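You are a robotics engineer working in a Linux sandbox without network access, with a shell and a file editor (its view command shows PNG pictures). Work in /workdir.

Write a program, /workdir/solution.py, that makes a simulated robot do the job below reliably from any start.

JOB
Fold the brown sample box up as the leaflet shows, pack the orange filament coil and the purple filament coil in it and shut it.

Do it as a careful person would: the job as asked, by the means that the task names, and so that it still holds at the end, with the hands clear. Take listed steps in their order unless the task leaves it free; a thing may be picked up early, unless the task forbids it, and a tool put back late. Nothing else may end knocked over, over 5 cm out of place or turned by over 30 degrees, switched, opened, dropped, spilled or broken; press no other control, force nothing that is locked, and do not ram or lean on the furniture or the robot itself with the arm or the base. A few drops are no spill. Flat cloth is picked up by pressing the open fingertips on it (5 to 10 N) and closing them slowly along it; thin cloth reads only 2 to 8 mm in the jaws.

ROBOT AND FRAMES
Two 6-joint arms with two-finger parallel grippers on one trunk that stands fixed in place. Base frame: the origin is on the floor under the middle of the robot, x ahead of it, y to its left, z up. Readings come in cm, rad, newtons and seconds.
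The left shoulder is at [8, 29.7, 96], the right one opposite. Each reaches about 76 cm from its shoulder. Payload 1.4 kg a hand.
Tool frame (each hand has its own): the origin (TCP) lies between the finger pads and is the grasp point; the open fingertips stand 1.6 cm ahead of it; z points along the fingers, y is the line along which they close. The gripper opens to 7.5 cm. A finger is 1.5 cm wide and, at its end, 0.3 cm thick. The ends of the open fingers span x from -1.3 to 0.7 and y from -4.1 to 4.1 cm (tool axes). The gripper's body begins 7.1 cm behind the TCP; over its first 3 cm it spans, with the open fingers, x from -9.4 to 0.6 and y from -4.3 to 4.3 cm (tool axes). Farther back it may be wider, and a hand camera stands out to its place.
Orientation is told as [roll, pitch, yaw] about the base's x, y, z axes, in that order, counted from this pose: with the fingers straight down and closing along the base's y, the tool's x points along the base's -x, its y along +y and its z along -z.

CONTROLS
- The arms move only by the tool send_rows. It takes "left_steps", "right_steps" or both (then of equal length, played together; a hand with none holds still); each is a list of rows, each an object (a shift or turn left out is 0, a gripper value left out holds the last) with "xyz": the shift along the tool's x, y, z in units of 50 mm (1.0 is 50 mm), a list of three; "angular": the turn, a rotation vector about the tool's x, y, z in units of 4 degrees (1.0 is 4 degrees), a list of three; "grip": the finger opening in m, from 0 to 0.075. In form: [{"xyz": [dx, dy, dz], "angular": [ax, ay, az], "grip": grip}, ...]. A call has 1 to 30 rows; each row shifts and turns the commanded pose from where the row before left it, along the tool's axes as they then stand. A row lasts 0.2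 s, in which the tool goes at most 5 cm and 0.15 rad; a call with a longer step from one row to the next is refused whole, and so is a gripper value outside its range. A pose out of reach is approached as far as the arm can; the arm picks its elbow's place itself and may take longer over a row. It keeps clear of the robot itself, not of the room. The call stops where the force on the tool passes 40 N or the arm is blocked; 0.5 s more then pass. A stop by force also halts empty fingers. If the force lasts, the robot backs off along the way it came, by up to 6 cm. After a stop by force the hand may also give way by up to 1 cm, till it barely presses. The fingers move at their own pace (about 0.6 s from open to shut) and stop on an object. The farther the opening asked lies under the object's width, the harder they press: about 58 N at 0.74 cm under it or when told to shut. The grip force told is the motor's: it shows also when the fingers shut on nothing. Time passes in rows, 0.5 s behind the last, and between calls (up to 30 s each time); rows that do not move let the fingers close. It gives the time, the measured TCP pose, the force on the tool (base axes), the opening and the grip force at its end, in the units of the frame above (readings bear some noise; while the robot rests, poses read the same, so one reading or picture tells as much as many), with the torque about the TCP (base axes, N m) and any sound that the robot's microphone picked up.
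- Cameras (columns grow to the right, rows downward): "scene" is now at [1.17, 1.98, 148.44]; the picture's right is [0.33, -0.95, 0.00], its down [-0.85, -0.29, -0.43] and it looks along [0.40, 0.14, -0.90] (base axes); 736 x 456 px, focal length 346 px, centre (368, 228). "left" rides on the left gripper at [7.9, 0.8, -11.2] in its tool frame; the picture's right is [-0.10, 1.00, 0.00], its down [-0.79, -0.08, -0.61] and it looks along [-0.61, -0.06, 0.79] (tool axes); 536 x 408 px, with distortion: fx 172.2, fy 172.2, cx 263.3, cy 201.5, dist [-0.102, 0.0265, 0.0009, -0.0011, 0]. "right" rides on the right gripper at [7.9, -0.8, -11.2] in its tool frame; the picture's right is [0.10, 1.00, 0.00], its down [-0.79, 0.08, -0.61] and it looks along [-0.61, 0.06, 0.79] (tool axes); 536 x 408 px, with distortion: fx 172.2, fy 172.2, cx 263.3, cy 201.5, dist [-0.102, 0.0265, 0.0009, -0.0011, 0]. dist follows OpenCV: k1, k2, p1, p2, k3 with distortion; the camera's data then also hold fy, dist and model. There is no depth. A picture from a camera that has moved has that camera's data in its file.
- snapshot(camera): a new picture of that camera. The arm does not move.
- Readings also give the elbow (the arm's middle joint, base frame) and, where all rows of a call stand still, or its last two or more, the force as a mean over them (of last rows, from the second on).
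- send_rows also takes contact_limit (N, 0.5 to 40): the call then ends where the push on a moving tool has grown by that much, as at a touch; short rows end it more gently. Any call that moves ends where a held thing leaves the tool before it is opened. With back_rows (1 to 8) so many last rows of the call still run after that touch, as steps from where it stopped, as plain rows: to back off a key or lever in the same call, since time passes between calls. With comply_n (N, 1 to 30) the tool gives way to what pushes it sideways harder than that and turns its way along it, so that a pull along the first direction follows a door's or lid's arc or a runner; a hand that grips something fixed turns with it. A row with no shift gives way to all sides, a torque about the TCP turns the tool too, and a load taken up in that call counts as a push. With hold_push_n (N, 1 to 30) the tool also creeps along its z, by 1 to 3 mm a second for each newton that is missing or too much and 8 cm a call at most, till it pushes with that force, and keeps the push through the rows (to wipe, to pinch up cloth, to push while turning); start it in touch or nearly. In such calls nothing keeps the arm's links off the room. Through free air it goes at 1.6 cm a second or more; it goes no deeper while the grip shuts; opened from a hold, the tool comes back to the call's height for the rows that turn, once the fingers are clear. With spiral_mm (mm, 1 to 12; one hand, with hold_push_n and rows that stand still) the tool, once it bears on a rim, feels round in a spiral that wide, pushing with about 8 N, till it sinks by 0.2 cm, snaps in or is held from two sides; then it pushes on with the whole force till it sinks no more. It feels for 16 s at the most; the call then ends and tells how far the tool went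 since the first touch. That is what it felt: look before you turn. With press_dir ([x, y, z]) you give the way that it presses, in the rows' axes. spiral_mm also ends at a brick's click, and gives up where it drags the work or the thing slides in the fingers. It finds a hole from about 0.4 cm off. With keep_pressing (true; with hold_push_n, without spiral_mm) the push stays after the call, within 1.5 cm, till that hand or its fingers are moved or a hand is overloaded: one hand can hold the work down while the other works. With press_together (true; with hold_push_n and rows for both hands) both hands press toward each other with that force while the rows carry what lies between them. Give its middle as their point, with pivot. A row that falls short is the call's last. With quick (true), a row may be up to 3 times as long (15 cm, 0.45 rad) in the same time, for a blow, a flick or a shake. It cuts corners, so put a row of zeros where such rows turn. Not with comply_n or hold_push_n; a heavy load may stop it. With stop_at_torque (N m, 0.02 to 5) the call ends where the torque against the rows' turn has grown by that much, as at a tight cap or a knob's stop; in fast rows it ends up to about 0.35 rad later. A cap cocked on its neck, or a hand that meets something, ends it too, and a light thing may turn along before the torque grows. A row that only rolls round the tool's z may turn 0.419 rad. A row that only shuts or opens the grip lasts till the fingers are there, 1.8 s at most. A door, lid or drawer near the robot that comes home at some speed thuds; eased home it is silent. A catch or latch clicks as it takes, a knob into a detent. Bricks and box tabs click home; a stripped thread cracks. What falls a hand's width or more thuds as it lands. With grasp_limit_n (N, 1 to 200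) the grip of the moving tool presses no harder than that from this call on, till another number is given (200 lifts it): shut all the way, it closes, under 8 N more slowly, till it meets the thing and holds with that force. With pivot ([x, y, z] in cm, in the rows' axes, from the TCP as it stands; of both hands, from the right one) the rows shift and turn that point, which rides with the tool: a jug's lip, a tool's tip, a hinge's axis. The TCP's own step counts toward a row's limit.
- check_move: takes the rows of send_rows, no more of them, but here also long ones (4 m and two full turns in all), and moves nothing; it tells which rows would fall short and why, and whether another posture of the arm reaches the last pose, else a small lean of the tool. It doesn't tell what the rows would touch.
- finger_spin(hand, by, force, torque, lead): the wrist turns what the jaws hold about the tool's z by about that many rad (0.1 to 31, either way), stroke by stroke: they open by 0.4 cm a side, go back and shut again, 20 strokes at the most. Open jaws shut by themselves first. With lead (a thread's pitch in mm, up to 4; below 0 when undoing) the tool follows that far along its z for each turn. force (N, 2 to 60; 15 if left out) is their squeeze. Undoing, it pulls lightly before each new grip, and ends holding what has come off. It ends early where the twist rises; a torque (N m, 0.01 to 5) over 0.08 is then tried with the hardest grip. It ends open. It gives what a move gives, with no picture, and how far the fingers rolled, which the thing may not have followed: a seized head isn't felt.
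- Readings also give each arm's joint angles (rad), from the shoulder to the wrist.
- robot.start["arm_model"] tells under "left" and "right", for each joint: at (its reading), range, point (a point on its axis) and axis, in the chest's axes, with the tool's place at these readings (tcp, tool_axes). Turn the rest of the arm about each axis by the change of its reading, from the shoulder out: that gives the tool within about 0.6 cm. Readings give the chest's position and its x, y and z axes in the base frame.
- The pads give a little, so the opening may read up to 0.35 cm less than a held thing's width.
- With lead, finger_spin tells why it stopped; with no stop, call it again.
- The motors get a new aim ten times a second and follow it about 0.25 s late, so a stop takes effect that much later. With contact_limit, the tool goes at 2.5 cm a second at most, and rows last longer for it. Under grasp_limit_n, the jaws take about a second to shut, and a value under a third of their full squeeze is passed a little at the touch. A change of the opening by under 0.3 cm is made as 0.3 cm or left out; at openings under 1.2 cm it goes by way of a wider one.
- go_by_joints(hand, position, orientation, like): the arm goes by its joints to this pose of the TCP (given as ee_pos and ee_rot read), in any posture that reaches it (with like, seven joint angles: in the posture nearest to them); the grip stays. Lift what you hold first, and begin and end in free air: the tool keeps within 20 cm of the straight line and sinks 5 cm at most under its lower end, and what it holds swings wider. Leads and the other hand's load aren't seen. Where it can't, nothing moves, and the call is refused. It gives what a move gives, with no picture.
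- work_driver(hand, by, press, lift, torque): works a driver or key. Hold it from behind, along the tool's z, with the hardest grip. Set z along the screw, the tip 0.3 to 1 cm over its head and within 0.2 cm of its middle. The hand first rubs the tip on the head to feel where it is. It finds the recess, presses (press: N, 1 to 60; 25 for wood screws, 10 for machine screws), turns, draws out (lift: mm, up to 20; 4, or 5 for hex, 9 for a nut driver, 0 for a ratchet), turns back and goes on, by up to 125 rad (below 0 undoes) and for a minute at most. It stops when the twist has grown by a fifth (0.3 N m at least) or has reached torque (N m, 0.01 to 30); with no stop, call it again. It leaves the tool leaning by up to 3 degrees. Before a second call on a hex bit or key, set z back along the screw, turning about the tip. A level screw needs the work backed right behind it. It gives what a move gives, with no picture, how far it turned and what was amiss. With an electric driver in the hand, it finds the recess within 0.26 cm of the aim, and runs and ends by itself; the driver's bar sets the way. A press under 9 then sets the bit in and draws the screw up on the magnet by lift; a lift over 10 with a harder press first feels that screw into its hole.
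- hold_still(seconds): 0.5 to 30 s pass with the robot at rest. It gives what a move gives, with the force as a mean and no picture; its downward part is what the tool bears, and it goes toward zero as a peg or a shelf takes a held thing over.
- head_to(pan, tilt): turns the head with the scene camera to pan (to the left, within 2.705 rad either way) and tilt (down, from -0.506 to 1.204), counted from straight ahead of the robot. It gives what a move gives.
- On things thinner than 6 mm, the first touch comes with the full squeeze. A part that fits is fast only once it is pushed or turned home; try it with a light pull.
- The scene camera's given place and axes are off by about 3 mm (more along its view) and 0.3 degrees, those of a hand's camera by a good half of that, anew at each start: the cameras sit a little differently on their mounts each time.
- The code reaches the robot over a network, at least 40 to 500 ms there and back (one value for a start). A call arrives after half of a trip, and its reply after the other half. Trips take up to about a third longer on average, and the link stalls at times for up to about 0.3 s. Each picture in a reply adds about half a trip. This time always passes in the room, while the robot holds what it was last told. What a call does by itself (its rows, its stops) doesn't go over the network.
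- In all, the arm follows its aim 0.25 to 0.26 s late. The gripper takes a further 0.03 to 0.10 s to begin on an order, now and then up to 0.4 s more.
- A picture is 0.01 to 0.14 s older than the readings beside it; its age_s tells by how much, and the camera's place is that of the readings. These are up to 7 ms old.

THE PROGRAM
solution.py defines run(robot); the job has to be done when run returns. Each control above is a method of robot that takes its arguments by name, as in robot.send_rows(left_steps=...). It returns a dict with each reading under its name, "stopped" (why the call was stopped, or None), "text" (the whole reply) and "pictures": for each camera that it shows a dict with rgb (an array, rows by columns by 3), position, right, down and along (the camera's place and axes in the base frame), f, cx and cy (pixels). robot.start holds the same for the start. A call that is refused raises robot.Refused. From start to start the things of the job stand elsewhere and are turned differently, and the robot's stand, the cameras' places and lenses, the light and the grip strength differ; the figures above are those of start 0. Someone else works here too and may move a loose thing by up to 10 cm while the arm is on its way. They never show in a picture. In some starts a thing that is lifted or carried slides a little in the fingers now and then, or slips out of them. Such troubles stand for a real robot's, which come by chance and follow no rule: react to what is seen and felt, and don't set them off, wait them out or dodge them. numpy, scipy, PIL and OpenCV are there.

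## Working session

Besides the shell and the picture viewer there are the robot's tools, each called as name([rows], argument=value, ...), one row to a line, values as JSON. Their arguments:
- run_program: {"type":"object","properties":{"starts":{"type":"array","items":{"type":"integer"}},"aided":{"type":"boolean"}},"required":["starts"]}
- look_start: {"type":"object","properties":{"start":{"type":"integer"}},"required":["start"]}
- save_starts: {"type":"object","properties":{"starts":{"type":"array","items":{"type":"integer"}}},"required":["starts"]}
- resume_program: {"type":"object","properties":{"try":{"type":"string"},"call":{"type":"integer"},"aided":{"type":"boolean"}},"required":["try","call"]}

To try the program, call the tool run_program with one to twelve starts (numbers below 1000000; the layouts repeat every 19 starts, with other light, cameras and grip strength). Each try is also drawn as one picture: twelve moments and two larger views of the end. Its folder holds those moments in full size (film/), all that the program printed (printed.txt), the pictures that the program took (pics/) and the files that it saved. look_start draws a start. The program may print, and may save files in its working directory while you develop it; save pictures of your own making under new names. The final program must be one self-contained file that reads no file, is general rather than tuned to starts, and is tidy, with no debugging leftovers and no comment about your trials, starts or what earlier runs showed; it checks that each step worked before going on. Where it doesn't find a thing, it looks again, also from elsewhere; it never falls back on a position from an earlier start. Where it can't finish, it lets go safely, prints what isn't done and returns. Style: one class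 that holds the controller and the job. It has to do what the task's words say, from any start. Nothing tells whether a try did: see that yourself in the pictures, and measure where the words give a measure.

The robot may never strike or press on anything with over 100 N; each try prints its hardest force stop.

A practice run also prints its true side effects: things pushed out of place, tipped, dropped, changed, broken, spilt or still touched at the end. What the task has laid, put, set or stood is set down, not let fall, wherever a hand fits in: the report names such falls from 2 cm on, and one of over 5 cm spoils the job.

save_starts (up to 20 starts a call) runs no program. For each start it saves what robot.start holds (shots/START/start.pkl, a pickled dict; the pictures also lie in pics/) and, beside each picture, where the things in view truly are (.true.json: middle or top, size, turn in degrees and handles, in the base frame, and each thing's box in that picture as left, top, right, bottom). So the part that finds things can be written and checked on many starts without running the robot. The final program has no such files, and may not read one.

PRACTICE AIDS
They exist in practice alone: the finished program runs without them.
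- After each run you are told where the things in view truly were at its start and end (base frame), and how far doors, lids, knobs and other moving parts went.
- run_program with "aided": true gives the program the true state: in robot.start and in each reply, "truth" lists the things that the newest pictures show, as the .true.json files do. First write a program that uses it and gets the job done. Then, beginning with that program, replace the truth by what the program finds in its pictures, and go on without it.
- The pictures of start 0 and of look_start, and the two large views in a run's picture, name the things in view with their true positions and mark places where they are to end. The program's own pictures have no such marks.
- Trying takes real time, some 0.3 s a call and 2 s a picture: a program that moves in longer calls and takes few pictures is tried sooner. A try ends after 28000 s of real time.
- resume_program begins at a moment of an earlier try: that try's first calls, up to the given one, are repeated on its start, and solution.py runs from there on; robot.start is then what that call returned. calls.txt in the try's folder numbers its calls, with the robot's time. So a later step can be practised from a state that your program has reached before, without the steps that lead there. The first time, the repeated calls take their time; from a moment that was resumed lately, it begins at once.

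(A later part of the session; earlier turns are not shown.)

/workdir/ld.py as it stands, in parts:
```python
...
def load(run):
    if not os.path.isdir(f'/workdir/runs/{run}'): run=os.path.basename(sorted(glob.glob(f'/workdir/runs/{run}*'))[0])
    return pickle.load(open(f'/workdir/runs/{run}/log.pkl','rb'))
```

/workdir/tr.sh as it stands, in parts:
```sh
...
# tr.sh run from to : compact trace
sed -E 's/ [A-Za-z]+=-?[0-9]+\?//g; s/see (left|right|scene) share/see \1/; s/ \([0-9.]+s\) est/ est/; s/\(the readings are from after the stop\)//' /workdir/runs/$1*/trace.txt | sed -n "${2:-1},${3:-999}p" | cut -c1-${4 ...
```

```bash
cd /workdir; cat > tr.py <<'E'
import sys,re,glob
# tr.py run from_call to_call [-s: keep see lines in full] ; prints only truth values that changed
run=sys.argv[1]; a=int(sys.argv[2]) if len(sys.argv)>2 else 0; b=int(sys.argv[3]) if len(sys.argv)>3 else 9999
flags=sys.argv[4] if len(sys.argv)>4 else ''
d=[p for p in sorted(glob.glob(f'/workdir/runs/{run}*')) if p.endswith(run)] or sorted(glob.glob(f'/workdir/runs/{run}*'))
last={}; box=None; n=0
for l in open(d[0]+'/trace.txt'):
    l=l.rstrip(); m=re.match(r'#(\d+)',l)
    if m: n=int(m[1])
    def vals(t): return {k:int(v) for k,v,q in re.findall(r'([A-Za-z]+)=(-?\d+)(\??)',t) if k!='t'}
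    if '| box' in l:
        head,bx=l.split('| box'); 
        if 'TRUE' in head: head,tt=head.split('TRUE')
        else:
            mm=re.search(r' (?!t=)[A-Za-z]+=-?\d',head); tt=head[mm.start():] if mm else ''; head=head[:mm.start()] if mm else head
        tv=vals(tt); ch=' '.join(f'{k}={tv.get(k,0)}' for k in {**last,**tv} if abs(tv.get(k,0)-last.get(k,0))>2)
        for k in {**last,**tv}:
            if abs(tv.get(k,0)-last.get(k,0))>2: last[k]=tv.get(k,0)
        p=[float(x) for x in re.findall(r'-?[\d.]+',bx)[:3]]; bt=''
        if box is None or max(abs(p[0]-box[0]),abs(p[1]-box[1]),abs(p[2]-box[2])/4)>.35 or 'tilt' in bx: box=p; bt=' box'+bx
        if ' see ' in head:
            ev=vals(head); e=[float(x) for x in re.findall(r'-?[\d.]+',head[head.rindex('('):])]
            sh=re.search(r'see (\w+) share ([\d.]+)',head)
            bad=' '.join(f'{k}:{ev.get(k,0)}/{tv.get(k,0)}' for k in {**ev,**tv} if abs(ev.get(k,0)-tv.get(k,0))>4)
            l=f'#{n} see {sh[1][0]} {sh[2]} err({e[0]-p[0]:.1f},{e[1]-p[1]:.1f},{e[2]-p[2]:.1f}) {bad} {ch}{bt}'
            if 's' in flags and not bad: continue
        else: l=re.sub(r' t=\d+','',head).rstrip()+' '+ch+bt
    elif l.startswith('      ') and 't' in flags: continue
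    if a<=n<=b: print(l.strip()[:200])
E
python3 tr.py 022_start69 0 999 ts | awk 'NR>12' | head -230 | cut -c1-110 | grep -v "^#[0-9]* L.* g7.5 *$"
```

```text
#19 L(-10.7,2.9,1.2) d(0,0,0) F(1,-1,5) g3.6
TEXT stopped in row 2 (left hand): the force on the tool passed its limit at 40 N (the readings are from after
#20 L(-10.1,2.3,3.4) d(0,0,0) F(4,-2,1) g0.2 Sn=84 box(35.6,14.6,-4.2)
#21 L(-5.3,3.0,2.6) d(-0.4,0.3,0.1) F(-1,0,8) g0.2 Sn=130 box(37.3,16.3,-0.2)
#23 L(-4.3,3.0,7.0) d(-1.0,0,-0.4) F(-1,-1,-2) g7.5 Sn=73 box(35.4,16.8,-0.9)
#26 L(-2.6,3.0,0.4) d(0.1,-0.1,-0.1) F(-6,0,27) g4.3 Sn=117
#27 L(-3.8,3.0,0.7) d(-1.4,0.1,0.1) F(2,-2,24) g2.4 Sn=136 EnF=-4 EnB=-4
#29 L(-2.6,3.0,7.3) d(0.2,-0.2,0.1) F(-1,1,-3) g7.5 Sn=77 EnF=0 EnB=0 box(35.8,16.9,-0.9)
#31 L(-2.1,3.0,0.4) d(0.3,0,-0.1) F(-5,1,27) g4.6 Sn=113
#32 L(-3.5,3.0,0.8) d(-1.0,0,0.1) F(2,-2,22) g2.6 Sn=137 EnF=-6 EnB=-6
#34 L(-2.2,3.0,7.3) d(0.3,-0.1,0.3) F(1,1,-2) g7.5 Sn=80 EnF=0 EnB=0
#36 L(-1.9,3.0,0.4) d(0.2,0,-0.1) F(-5,0,27) g4.9 Sn=112
#37 L(-3.3,3.0,0.8) d(-1.1,0,0.1) F(2,-1,24) g2.7 Sn=138 EnF=-7 EnB=-7
#39 L(-1.9,3.0,7.3) d(0.3,-0.1,0.1) F(0,2,-2) g7.5 Sn=81 EnF=0 EnB=0
#41 L(-1.8,3.0,0.4) d(0.3,0,-0.1) F(-5,0,27) g4.9 Sn=114
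#42 L(-3.2,3.0,0.8) d(-1.1,0.1,0.1) F(1,-1,22) g2.7 Sn=138 EnF=-8 EnB=-8
#44 L(-1.9,3.0,7.3) d(0.1,0.1,-0.1) F(0,1,-2) g7.5 Sn=81 EnF=0 EnB=0
#46 L(-1.7,3.0,0.4) d(0.2,0.1,-0.1) F(-6,0,27) g5.0 Sn=112
#47 L(-3.1,3.0,0.8) d(-1.1,0.1,0.1) F(2,0,23) g2.7 Sn=138 EnF=-8 EnB=-8
#49 L(-1.8,3.0,7.3) d(0.1,0.1,0) F(0,0,-1) g7.5 Sn=82 EnF=0 EnB=0
#51 L(-1.7,3.0,0.4) d(0.3,0.1,-0.1) F(-5,0,27) g5.0 Sn=113
#52 L(-3.1,3.0,0.8) d(-1.1,0.1,0) F(2,-2,24) g2.7 Sn=138 EnF=-8 EnB=-8
#54 L(-1.7,3.0,7.3) d(0,0.1,-0.1) F(0,0,-3) g7.5 Sn=82 EnF=0 EnB=0
#56 L(-1.7,3.0,0.4) d(0.3,0.1,-0.1) F(-6,0,27) g5.0 Sn=113
#57 L(-3.1,3.0,0.8) d(-1.1,0.1,0.1) F(1,0,24) g2.8 Sn=139 EnF=-9 EnB=-9
#59 L(-1.7,3.0,7.3) d(0.4,0,0.1) F(1,2,-3) g7.5 Sn=82 EnF=0 EnB=0
#61 L(-1.7,3.0,0.4) d(0.2,0.2,-0.1) F(-6,0,27) g5.0 Sn=113
#62 L(-3.1,3.0,0.8) d(-1.1,0.2,0.1) F(2,0,23) g2.8 Sn=139 EnF=-8 EnB=-8
#64 L(-1.7,3.0,7.3) d(0.4,0,0.1) F(1,1,-3) g7.5 Sn=82 EnF=0 EnB=0
#66 L(-1.7,3.0,0.4) d(0.4,0,-0.1) F(-6,1,28) g5.0 Sn=115
#67 L(-3.1,3.0,0.8) d(-1.2,0.1,0.1) F(1,0,22) g2.7 Sn=139 EnF=-9 EnB=-9
#69 L(-1.8,3.0,7.3) d(0.2,0.1,0) F(-1,1,-2) g7.5 Sn=82 EnF=0 EnB=0
#75 L(10.2,3.0,0.2) d(0.4,0.1,0.2) F(-2,-1,18) g5.6
#76 L(7.3,3.0,0.3) d(-0.9,0.3,-0.8) F(3,0,18) g4.8
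#79 L(10.2,3.0,0.2) d(0.2,0.1,0.2) F(-4,2,16) g5.6
#80 L(7.3,3.0,0.3) d(-0.9,0.4,-0.8) F(3,1,19) g4.8  box(35.4,16.8,-1.4)
#83 L(10.2,3.0,0.2) d(0.5,0.1,0.1) F(-1,0,16) g5.6
#84 L(7.3,3.0,0.3) d(-0.9,0.2,-0.8) F(3,0,18) g4.8  box(35.0,16.7,-1.3)
#87 L(10.2,3.0,0.2) d(0.6,0,0.1) F(-1,0,16) g5.6
#88 L(7.3,3.0,0.3) d(-1.0,0.3,-0.7) F(3,1,19) g4.8  box(34.5,16.6,-1.3)
#91 L(10.2,3.0,0.2) d(0.5,-0.2,-0.1) F(-2,0,15) g5.8
#92 L(7.3,3.0,0.3) d(-0.6,0.3,-0.5) F(2,1,22) g5.2 Sf=47 box(33.9,16.5,-1.8)
#93 L(6.7,3.0,5.5) d(0.6,0,-0.2) F(-5,1,0) g7.5 Sf=18
#95 L(10.0,3.0,0.2) d(0.6,-0.1,-0.1) F(2,0,16) g5.5
#96 L(7.3,3.0,0.3) d(-0.6,0.5,-0.6) F(1,1,22) g5.0 Sf=68
#97 L(6.7,3.0,5.5) d(0.5,-0.1,-0.2) F(-6,0,1) g7.5 Sf=32
#99 L(7.5,3.0,3.5) d(0.6,0,-0.3) F(5,1,1) g0.3 Sf=87 box(33.1,16.6,-2.5)
#100 L(5.3,3.0,2.6) d(-0.5,0.2,-0.3) F(-3,0,10) g0.2 Sf=129 box(32.3,16.6,-2.4)
#102 L(4.3,3.0,7.0) d(-0.1,0.2,-0.4) F(0,0,-2) g7.5 Sf=72 box(33.6,16.0,-1.6)
#104 L(2.8,3.0,0.4) d(-1.1,0.4,-0.5) F(3,2,23) g4.1 Sf=128
#105 L(4.0,3.0,0.7) d(1.3,0.3,0.1) F(-1,0,19) g2.3 Sf=138 EfF=-8 EfB=-8
#107 L(2.9,3.0,7.3) d(0.2,0,-0.2) F(-1,0,-2) g7.5 Sf=80 EfF=0 EfB=0
#109 L(2.1,3.0,0.4) d(-1.0,0.5,-0.5) F(3,1,23) g4.8 Sf=129
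#110 L(3.4,3.0,0.8) d(1.5,0.1,0) F(2,0,18) g2.5 Sf=143 EfF=-14 EfB=-14
#112 L(2.1,3.0,7.3) d(0.2,-0.1,-0.1) F(1,0,-2) g7.5 Sf=84 EfF=0 EfB=0
#114 L(1.6,3.0,0.4) d(-1.0,0.4,-0.4) F(4,3,20) g5.1 Sf=129
#115 L(3.1,3.0,0.8) d(1.4,0.2,0.1) F(1,0,18) g2.7 Sf=143 EfF=-15 EfB=-15 box(33.2,15.9,-1.8)
#117 L(1.7,3.0,7.3) d(0.3,-0.1,0) F(0,0,-3) g7.5 Sf=85 EfF=0 EfB=0
#119 L(1.5,3.0,0.4) d(-1.2,0.6,-0.5) F(3,1,22) g5.2 Sf=130
#120 L(2.9,3.0,0.8) d(1.6,0,-0.2) F(2,1,15) g2.8 Sf=141 EfF=-14 EfB=-14 box(32.6,15.8,-2.2)
#122 L(1.5,3.0,7.3) d(0.3,-0.1,0) F(-1,0,-3) g7.5 Sf=85 EfF=-3 EfB=-3 box(32.1,15.7,-2.7)
#124 L(1.4,3.0,0.4) d(-1.2,0.6,-0.6) F(2,2,25) g5.3 Sf=128
#125 L(2.9,3.0,0.8) d(1.6,0.1,0) F(0,1,16) g2.8 Sf=144 EfF=-18 EfB=-18
#127 L(1.5,3.0,7.3) d(0.2,-0.1,0) F(-1,-1,-2) g7.5 Sf=86 EfF=-4 EfB=-4
#133 L(-2.0,-17.0,0.2) d(0.4,-0.4,-0.1) F(-1,0,16) g5.7
#134 L(-2.0,-14.2,0.3) d(0.4,0.4,-0.2) F(-1,0,24) g5.2 inner=46
#135 L(-2.0,-13.6,5.5) d(0,-0.3,0) F(-4,4,1) g7.5 inner=18
#136 see l 0.67 err(-0.5,0.0,0.1) inner:13/18
#137 L(-2.0,-16.9,0.2) d(0.4,-0.4,0) F(1,-2,18) g5.4 inner=21
#138 L(-2.0,-14.2,0.3) d(0.2,0.5,-0.2) F(-2,0,24) g5.0 inner=67
#139 L(-2.0,-13.6,5.5) d(-0.3,0.2,0) F(-4,6,1) g7.5 inner=31
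#141 L(-2.0,-14.4,3.4) d(-0.1,0.1,0) F(2,-6,4) g0.2 inner=80 top=8
#142 L(-2.0,-12.3,2.6) d(-0.3,0.5,0) F(-1,1,8) g0.2 inner=123
#144 L(-2.0,-11.2,7.0) d(-0.1,0.3,-0.3) F(0,0,-3) g7.5 inner=69 top=0 box(32.2,15.2,-3.1)
#148 L(7.7,12.3,9.1) d(0.4,0.1,-0.4) F(6,1,-1) g3.5
#150 L(7.7,12.2,4.0) d(0.1,0.1,-0.4) F(-1,-2,6) g0.2 Sf=89 EfB=0
#151 L(5.5,11.6,4.1) d(0.1,0.1,-0.3) F(3,1,6) g0.2 EfB=26 box(32.2,15.0,-1.8) tilt1
#152 L(3.9,10.1,4.1) d(-0.1,0.1,-0.3) F(3,0,7) g0.2 EfB=55
#153 L(3.3,7.9,4.1) d(-0.2,0.2,-0.3) F(0,0,4) g0.2 EfB=85
#154 L(3.8,5.7,4.1) d(-0.3,0.2,-0.3) F(-4,2,8) g0.2 EfB=115
#155 L(5.4,4.1,4.1) d(-0.2,0.2,-0.3) F(-3,1,10) g0.2 EfB=144
#157 L(3.3,8.3,4.1) d(-0.1,0.1,-0.3) F(3,-2,5) g0.2 EfB=82
#158 L(3.3,8.3,4.1) d(0.3,0,0) F(-1,0,-3) g3.0 Sf=86
#159 L(3.4,8.3,9.2) d(0.1,0.1,-0.1) F(0,0,-3) g3.0
#161 L(-8.0,11.2,9.1) d(-0.3,0.1,-0.1) F(4,-1,0) g3.5
#163 L(-7.9,11.2,4.0) d(0.2,0.2,-0.4) F(0,0,6) g0.2 Sn=86
#164 L(-6.1,4.9,4.2) d(0.2,-0.2,-0.3) F(3,-2,6) g0.2 EnB=144 box(31.8,14.6,-3.8)
#166 L(-4.5,8.2,4.3) d(0.3,0.2,-0.4) F(5,0,4) g0.2 EnB=81
#167 L(-4.5,8.2,4.3) d(-0.4,0.3,-0.1) F(-1,0,-3) g3.0 Sn=83
#168 L(-4.9,8.2,9.4) d(0,0.2,0) F(-1,0,-3) g3.0
#170 L(-8.2,-11.2,9.1) d(-0.3,0.5,-0.1) F(-3,4,0) g3.5
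#172 L(-7.9,-11.2,4.0) d(-0.1,0,-0.2) F(-1,0,8) g0.2 Sn=87
#173 L(-6.1,-4.9,4.1) d(0.2,0.2,-0.1) F(2,-2,7) g0.2 EnF=146
#175 L(-4.5,-8.2,4.2) d(0.1,0.1,-0.2) F(-2,1,8) g0.2 EnF=85
#176 L(-4.5,-8.2,4.2) d(-0.4,0.4,-0.1) F(0,0,-3) g3.0 Sn=83
#177 L(-4.8,-8.2,9.3) d(-0.1,0.2,-0.3) F(0,1,-2) g3.0
#178 see l 0.69 err(-0.2,0.2,0.3) EnF:78/83
#179 L(8.1,1.5,9.0) d(-0.6,0.3,-0.2) F(-5,2,0) g4.0
#180 see l 0.56 err(-0.1,0.2,0.1) EnF:78/83
#181 L(7.7,1.5,4.2) d(0.1,0.1,0) F(4,-2,4) g0.2 EnF=82 Sf=89
#182 L(7.6,1.5,4.2) d(-0.4,0.1,0.1) F(-6,4,1) g0.2  box(37.6,7.1,-0.2)
#183 L(8.4,1.5,9.0) d(-0.7,0.2,-0.6) F(-0,0,-3) g4.1 Sf=86
#185 L(0,16.0,14.0) d(0.2,0,-0.3) F(6,-1,0) g0.0
#186 R(-3.1,-18.1,12.0) d(0.7,0.5,0) F(-6,-2,0) g7.5
#188 R(-3.1,-21.1,9.0) d(0.9,0.5,0.2) F(5,3,0) g7.5
#190 R(7.7,-12.2,9.2) d(0.5,0,0.5) F(-8,-4,-2) g3.5
#192 R(7.6,-12.2,4.1) d(0.7,0.5,0.4) F(-1,0,6) g0.2 Sf=90 EfF=0 box(38.4,7.3,0) tilt1
#193 R(5.4,-11.6,4.0) d(1.0,0.6,0.6) F(5,2,5) g0.2 EfF=28 box(38.4,7.4,-0.2) tilt1
#194 R(3.8,-10.1,4.0) d(1.0,0.4,0.5) F(1,0,6) g0.2 EfF=57 box(38.5,7.4,-0.7) tilt1
#195 R(3.2,-7.9,4.0) d(0.9,0.2,0.5) F(-3,-3,7) g0.2 EfF=87
#196 R(3.8,-5.7,4.0) d(0.7,0.1,0.4) F(-3,-4,8) g0.2 EfF=116
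#197 R(5.3,-4.1,4.0) d(0.7,0.1,0.4) F(-6,-6,7) g0.2 EfF=146
#199 R(3.2,-8.3,4.0) d(1.1,0.4,0.5) F(2,4,7) g0.2 EfF=86
#200 R(3.2,-8.3,4.0) d(1.1,0.5,0.4) F(0,0,-2) g3.0 Sf=86 EfF=82
#201 R(3.2,-8.3,9.1) d(0.6,0.1,0) F(-1,-1,-3) g3.0
#203 R(-1.0,-18.2,9.5) d(0.9,0.3,0) F(4,2,-1) g4.5
#205 L(-2.6,4.1,10.0) d(-0.1,0.3,-0.2) F(1,1,2) g0.0
#207 L(-2.5,0,0.3) d(-0.2,0.7,-0.2) F(-2,2,28) g0.0
#208 R(-1.0,-15.2,3.7) d(0.3,0.2,0.2) F(-5,-4,0) g0.2 inner=76
#209 R(-1.0,-11.7,8.7) d(0.3,0.5,0.2) F(-5,-5,-5) g0.2 inner=47 front=52
#211 R(-1.0,-15.2,10.7) d(0.7,0.5,0.4) F(-1,0,-2) g4.5 inner=61 front=25
#213 R(-0.9,-19.1,10.3) d(1.0,0.1,0) F(0,1,3) g3.6
#214 R(-1.0,-20.0,2.3) d(0.6,0.3,0.2) F(0,-1,1) g3.6
#215 R(-1.0,-14.3,2.3) d(0.7,0.7,0.5) F(3,-2,-1) g4.5 inner=87 top=3 front=36
#216 R(-1.0,-12.5,3.0) d(0.4,0.6,0.2) F(0,-2,-4) g5.6 inner=91 front=43
#217 R(-1.0,-10.3,4.0) d(0.5,0.3,0) F(-1,-3,-3) g5.9 Sf=83 EfF=85 inner=74 top=0 front=66
#218 R(-1.0,-8.5,4.6) d(0.6,0.2,-0.1) F(-1,-3,-3) g5.9 EnF=89 EfF=89 inner=70 front=88
#219 R(-1.0,-8.5,4.6) d(0.5,0.5,0.1) F(0,-2,-4) g5.6
#220 R(-1.0,-8.5,4.6) d(0.6,0.4,0.5) F(-6,-4,1) g4.6 inner=76
#221 R(-1.0,-8.5,4.6) d(0.6,0,0.3) F(-6,-6,1) g4.0 inner=100 top=5
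#222 R(-1.0,-8.5,4.4) d(0.6,0.7,0.6) F(-6,-5,4) g3.5 EnF=95 EfF=96 inner=108 top=0 front=91
#223 R(-1.0,-8.5,3.6) d(0.8,0.6,0.6) F(0,-1,12) g2.9 EnF=90 EfF=90 inner=118 top=10
#224 R(-1.0,-8.5,2.9) d(0.8,0.6,1.3) F(5,3,12) g2.6 top=13
#225 R(-1.0,-8.5,2.4) d(0.9,0.9,1.9) F(2,3,7) g2.1 inner=122 top=17
#226 R(-1.0,-8.4,2.3) d(0.9,0.7,2.0) F(3,2,4) g1.9 top=22
1.39 39.4 Sn=86 Sf=86 inner=126 top=30
#228 R(-1.0,-9.3,9.0) d(0.6,0.3,0.3) F(0,0,-2) g3.0 Sn=83 EnF=83 EfF=85 inner=74 top=12 front=52
#229 L(-2.5,4.0,10.0) d(0.1,0.2,-0.2) F(-1,-1,-2) g0.0
#230 see r 0.54 err(0.0,-0.1,-0.5) front:25/51 inner:61/72 top:0/12
#231 see s 0.66 err(0.1,0.0,-0.3) front:25/51 inner:61/72 top:0/12
```

```bash
cd /workdir; python3 tr.py 022_start69 0 22 | cut -c1-130; python3 tr.py 022_start69 73 96 | grep -v rolled| cut -c1-130; echo 31; python3 tr.py 022_start31 214 240 ts| cut -c1-130;  for r in 12 31 50; do echo $r; python3 tr.py 022_start$r 0 999 ts | grep -E "see|TEXT" | cut -c1-130 | head -8; done
```

```text
#2 R(-8.0,-45.0,22.0) d(-0.4,0,0.3) F(2,1,2) g0.0  box(36.4,14.1,-5.1)
#4 L(-3.2,12.0,10.0) d(-0.4,-0.1,-0.3) F(0,0,3) g0.0
#5 see l 0.81 err(0.0,0.0,0.0)
#6 L(-3.2,15.0,5.9) d(-0.1,0,0) F(4,1,-2) g0.0
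#7 see l 0.78 err(0.0,0.0,0.0)
#8 L(-10.2,2.7,8.8) d(-0.2,0,-0.2) F(-4,2,-0) g7.5
#9 L(-6.6,3.0,4.0) d(-0.8,0.5,-0.2) F(0,0,1) g7.5
#10 see l 0.74 err(0.0,0.0,0.0)
#11 L(-10.3,3.0,0.2) d(-0.4,0.1,0.1) F(-2,-1,21) g5.9
pinched (-13.6,3.1,0.2) (-7.7,3.0,0.3) grip 11.9 T (0.05,-0.57,0)
#12 L(-7.3,3.0,0.3) d(0.2,-0.1,0.1) F(-6,0,22) g5.3 Sn=49
rolled (-11.1,3.0,4.2) (-7.3,2.9,0.5) grip 15.2 T (0.05,-0.46,-0.08)
#13 L(-6.7,3.0,5.5) d(-0.4,0.1,-0.2) F(4,0,-1) g7.5 Sn=20 box(35.7,14.3,-5.6)
#14 see l 0.61 err(0.2,0.1,0.3)
#15 L(-10.0,3.0,0.2) d(-0.5,0,0.1) F(-1,0,19) g5.5
pinched (-13.2,3.0,0.2) (-7.8,3.0,0.3) grip 7.6 T (0.05,-0.45,0.02)
#16 L(-7.3,3.0,0.3) d(0.3,-0.2,-0.1) F(-5,0,22) g5.0 Sn=70
rolled (-10.8,2.9,3.8) (-7.2,2.8,0.4) grip 17.5 T (0.06,-0.42,-0.10)
#17 L(-6.7,3.0,5.5) d(-0.3,0,-0.1) F(3,-1,0) g7.5 Sn=33 box(35.0,14.6,-6.0)
#18 see l 0.58 err(0.2,0.0,0.4)
TEXT left hand OOR: row 7 (row 7: the arm would meet the robot's body; short by 0.4 cm and 0.0 rad)
#19 L(-10.7,2.9,1.2) d(0,0,0) F(1,-1,5) g3.6
clamped (-12.7,2.9,1.2) (-9.0,2.9,1.2) grip 10.8 T (-0.02,-0.32,-0.08)
TEXT stopped in row 2 (left hand): the force on the tool passed its limit at 40 N (the readings are from after the stop); CMD=MEAS
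#20 L(-10.1,2.3,3.4) d(0,0,0) F(4,-2,1) g0.2 Sn=84 box(35.6,14.6,-4.2)
#21 L(-5.3,3.0,2.6) d(-0.4,0.3,0.1) F(-1,0,8) g0.2 Sn=130 box(37.3,16.3,-0.2)
clamp rolled (-5.9,3.3,2.9) (-5.8,3.3,2.7) grip 50.3 T (0.32,-0.15,-0.05)
#73 L(6.7,3.0,4.0) d(-0.3,0.4,-0.4) F(0,0,3) g7.5
#74 see l 0.56 err(-0.2,0.4,0.2)
#75 L(10.2,3.0,0.2) d(0.4,0.1,0.2) F(-2,-1,18) g5.6
pinched (7.9,3.2,0.5) (13.5,3.1,0.3) grip 0.1 T (0.14,-0.42,0.04)
#76 L(7.3,3.0,0.3) d(-0.9,0.3,-0.8) F(3,0,18) g4.8
#77 L(6.7,3.0,5.5) d(0.4,0,-0.1) F(-6,0,1) g7.5
#78 see l 0.61 err(-0.6,0.5,0.4)
#79 L(10.2,3.0,0.2) d(0.2,0.1,0.2) F(-4,2,16) g5.6
pinched (7.7,3.1,0.4) (13.3,3.1,0.2) grip 0.0 T (0.04,-0.47,0.03)
#80 L(7.3,3.0,0.3) d(-0.9,0.4,-0.8) F(3,1,19) g4.8  box(35.4,16.8,-1.4)
#81 L(6.7,3.0,5.5) d(0.5,-0.1,-0.1) F(-6,2,0) g7.5
#82 see l 0.62 err(-0.6,0.5,0.4)
#83 L(10.2,3.0,0.2) d(0.5,0.1,0.1) F(-1,0,16) g5.6
pinched (8.0,3.1,0.3) (13.5,3.1,0.2) grip 0.0 T (0.08,-0.39,0)
#84 L(7.3,3.0,0.3) d(-0.9,0.2,-0.8) F(3,0,18) g4.8  box(35.0,16.7,-1.3)
#85 L(6.7,3.0,5.5) d(0.5,-0.1,0) F(-5,2,0) g7.5
#86 see l 0.62 err(-0.5,0.5,0.3)
#87 L(10.2,3.0,0.2) d(0.6,0,0.1) F(-1,0,16) g5.6
pinched (8.0,3.0,0.3) (13.6,3.0,0.2) grip 0.1 T (0.05,-0.35,0)
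#88 L(7.3,3.0,0.3) d(-1.0,0.3,-0.7) F(3,1,19) g4.8  box(34.5,16.6,-1.3)
#89 L(6.7,3.0,5.5) d(0.6,-0.1,-0.1) F(-6,2,2) g7.5
#90 see l 0.62 err(-0.5,0.5,0.3)
#91 L(10.2,3.0,0.2) d(0.5,-0.2,-0.1) F(-2,0,15) g5.8
pinched (7.9,2.9,0.1) (13.7,2.8,0) grip 9.2 T (0.05,0.35,0.05)
#92 L(7.3,3.0,0.3) d(-0.6,0.3,-0.5) F(2,1,22) g5.2 Sf=47 box(33.9,16.5,-1.8)
#93 L(6.7,3.0,5.5) d(0.6,0,-0.2) F(-5,1,0) g7.5 Sf=18
#94 see l 0.59 err(-0.5,0.4,0.4)
#95 L(10.0,3.0,0.2) d(0.6,-0.1,-0.1) F(2,0,16) g5.5
pinched (7.9,3.0,0.2) (13.4,2.9,0) grip 6.7 T (0.08,0.48,0.11)
#96 L(7.3,3.0,0.3) d(-0.6,0.5,-0.6) F(1,1,22) g5.0 Sf=68
31
#214 L(-2.5,0,0.3) d(-0.1,0.6,-0.1) F(-4,2,28) g0.0
#215 R(-1.0,-15.2,3.7) d(-0.3,0.2,0.1) F(-3,-4,0) g0.2 inner=74
#216 R(-1.0,-11.7,8.7) d(-0.4,0.2,-0.1) F(-6,-6,-4) g0.2 Sf=80 EfF=79 inner=49 front=49
#218 R(-1.0,-15.2,10.7) d(0.3,0.2,0.2) F(-1,1,-2) g4.5 inner=62 front=24
#220 R(-0.9,-19.1,10.3) d(0.4,0,-0.3) F(1,0,3) g3.5
#221 R(-1.0,-20.0,2.3) d(0,0,-0.1) F(1,0,3) g3.5
#222 R(-1.0,-14.3,2.3) d(-0.1,0.3,0.2) F(-4,-3,4) g4.5 inner=87 top=4 front=33
#223 R(-1.0,-12.5,3.0) d(0.1,0.6,0.2) F(-1,-2,-2) g5.5 inner=94 front=41
#224 R(-1.0,-10.3,4.0) d(0,-0.6,-0.7) F(-2,-8,-2) g6.0 inner=91 top=0 front=48
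#225 R(-1.0,-8.5,4.6) d(0.1,-1.6,-1.5) F(-2,-9,-2) g6.1 Sn=83 front=51
#226 R(-1.0,-8.5,4.6) d(0.1,-1.6,-1.4) F(0,-6,-4) g5.7 inner=102
#227 R(-1.0,-8.5,4.6) d(0,-0.8,-0.9) F(-6,-5,-1) g5.5 EfF=88 inner=110 top=-4 front=61
#228 R(-1.0,-8.5,4.6) d(0,0.2,-0.6) F(-6,-4,-0) g5.5 EnF=93 EfF=108 front=74
#229 R(-1.0,-8.5,4.4) d(0,1.3,-0.4) F(-7,-6,3) g5.5 Sn=86 EnF=111 Sf=90 EfF=129 front=86
#230 R(-1.0,-8.5,3.6) d(0.3,1.5,0.2) F(5,5,13) g5.5
#231 R(-1.0,-8.5,2.9) d(0.4,1.7,1.0) F(3,3,10) g5.5 EnF=89
#232 R(-1.0,-8.5,2.4) d(0.4,2.1,1.6) F(4,6,7) g5.5 EfF=125 front=83
#233 R(-1.0,-8.4,2.3) d(0.3,2.0,1.8) F(-4,0,1) g5.5
5.45 48.8
#235 R(-1.0,-9.3,9.0) d(0.5,1.7,-3.0) F(-9,-4,-18) g5.4 Sf=86 EfF=113 top=0 front=76 back=6 box(40.6,8.3,-1.6) tilt6
#236 L(-2.5,4.0,10.0) d(-0.2,-0.3,-0.2) F(-1,0,-2) g0.0 EfF=105 front=71 lid=4 box(39.7,6.7,-1.3) tilt13
#237 see r 0.29 err(0.5,1.5,-1.7) front:23/71 inner:63/111 EnF:79/87 EfF:76/105 back:0/8  box(39.7,6.7,-1.3) tilt13
#238 see s 0.52 err(0.3,1.4,-1.4) front:23/71 inner:62/111 EnF:79/87 EfF:76/105 back:0/8  box(39.7,6.7,-1.3) tilt13
12
TEXT stopped in row 10 (left hand): the force on the tool passed its limit at 40 N (the readings are from after the stop); CMD=MEA
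TEXT stopped in row 3 (left hand): the force on the tool passed its limit at 40 N (the readings are from after the stop); CMD=MEAS
#61 see l 0.60 err(0.0,0.1,-0.1) EnF:0/-12 EnB:0/-12 Sn=115 EnF=-12 EnB=-12
#65 see l 0.51 err(-0.4,0.0,0.3) Sn:117/88 EnF:0/-12 EnB:0/-12
#69 see l 0.58 err(0.0,0.1,0.3) Sn:117/88 EnF:0/-12 EnB:0/-12
#73 see l 0.64 err(-0.1,0.1,0.5) Sn:117/87 EnF:0/-12 EnB:0/-12
#78 see l 0.55 err(-0.2,0.1,-0.2) Sn:118/87 EnF:0/-12 EnB:0/-12
#83 see l 0.60 err(0.0,0.2,0.1) Sn:118/87 EnF:0/-12 EnB:0/-12
31
#59 see l 0.61 err(-0.3,0.0,0.1) EnF:0/-5 EnB:0/-5
#64 see l 0.66 err(-0.3,0.0,0.1) EnF:0/-6 EnB:0/-6
#69 see l 0.64 err(-0.3,0.1,0.0) EnF:0/-6 EnB:0/-6
#73 see l 0.55 err(0.0,0.1,0.1) EnF:0/-6 EnB:0/-6
#77 see l 0.55 err(0.0,0.1,0.0) EnF:0/-6 EnB:0/-6
#81 see l 0.60 err(0.0,0.1,0.4) EnF:0/-6 EnB:0/-6
#86 see l 0.63 err(-0.1,0.0,0.1) EnF:0/-6 EnB:0/-6
#91 see l 0.58 err(0.0,0.1,0.2) EnF:0/-6 EnB:0/-6
50
#14 see l 0.57 err(0.1,0.0,-0.3) Sn:7/0
TEXT stopped in row 13 (left hand): the held thing left the tool; CMD=MEAS
TEXT stopped in row 5 (left hand): the force on the tool passed its limit at 40 N (the readings are from after the stop); CMD=MEAS
TEXT stopped in row 10 (left hand): the held thing left the tool; CMD=MEAS
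#186 see l 0.34 err(2.8,-2.4,-19.8) EnF:79/64
#188 see l 0.33 err(2.8,-2.4,-19.8) EnF:79/64
#192 see l 0.21 err(4.4,-10.0,-15.4) Sn:85/73 EnF:79/56
#195 see r 0.32 err(4.4,-10.0,-15.4) Sn:85/73 EnF:79/56
```

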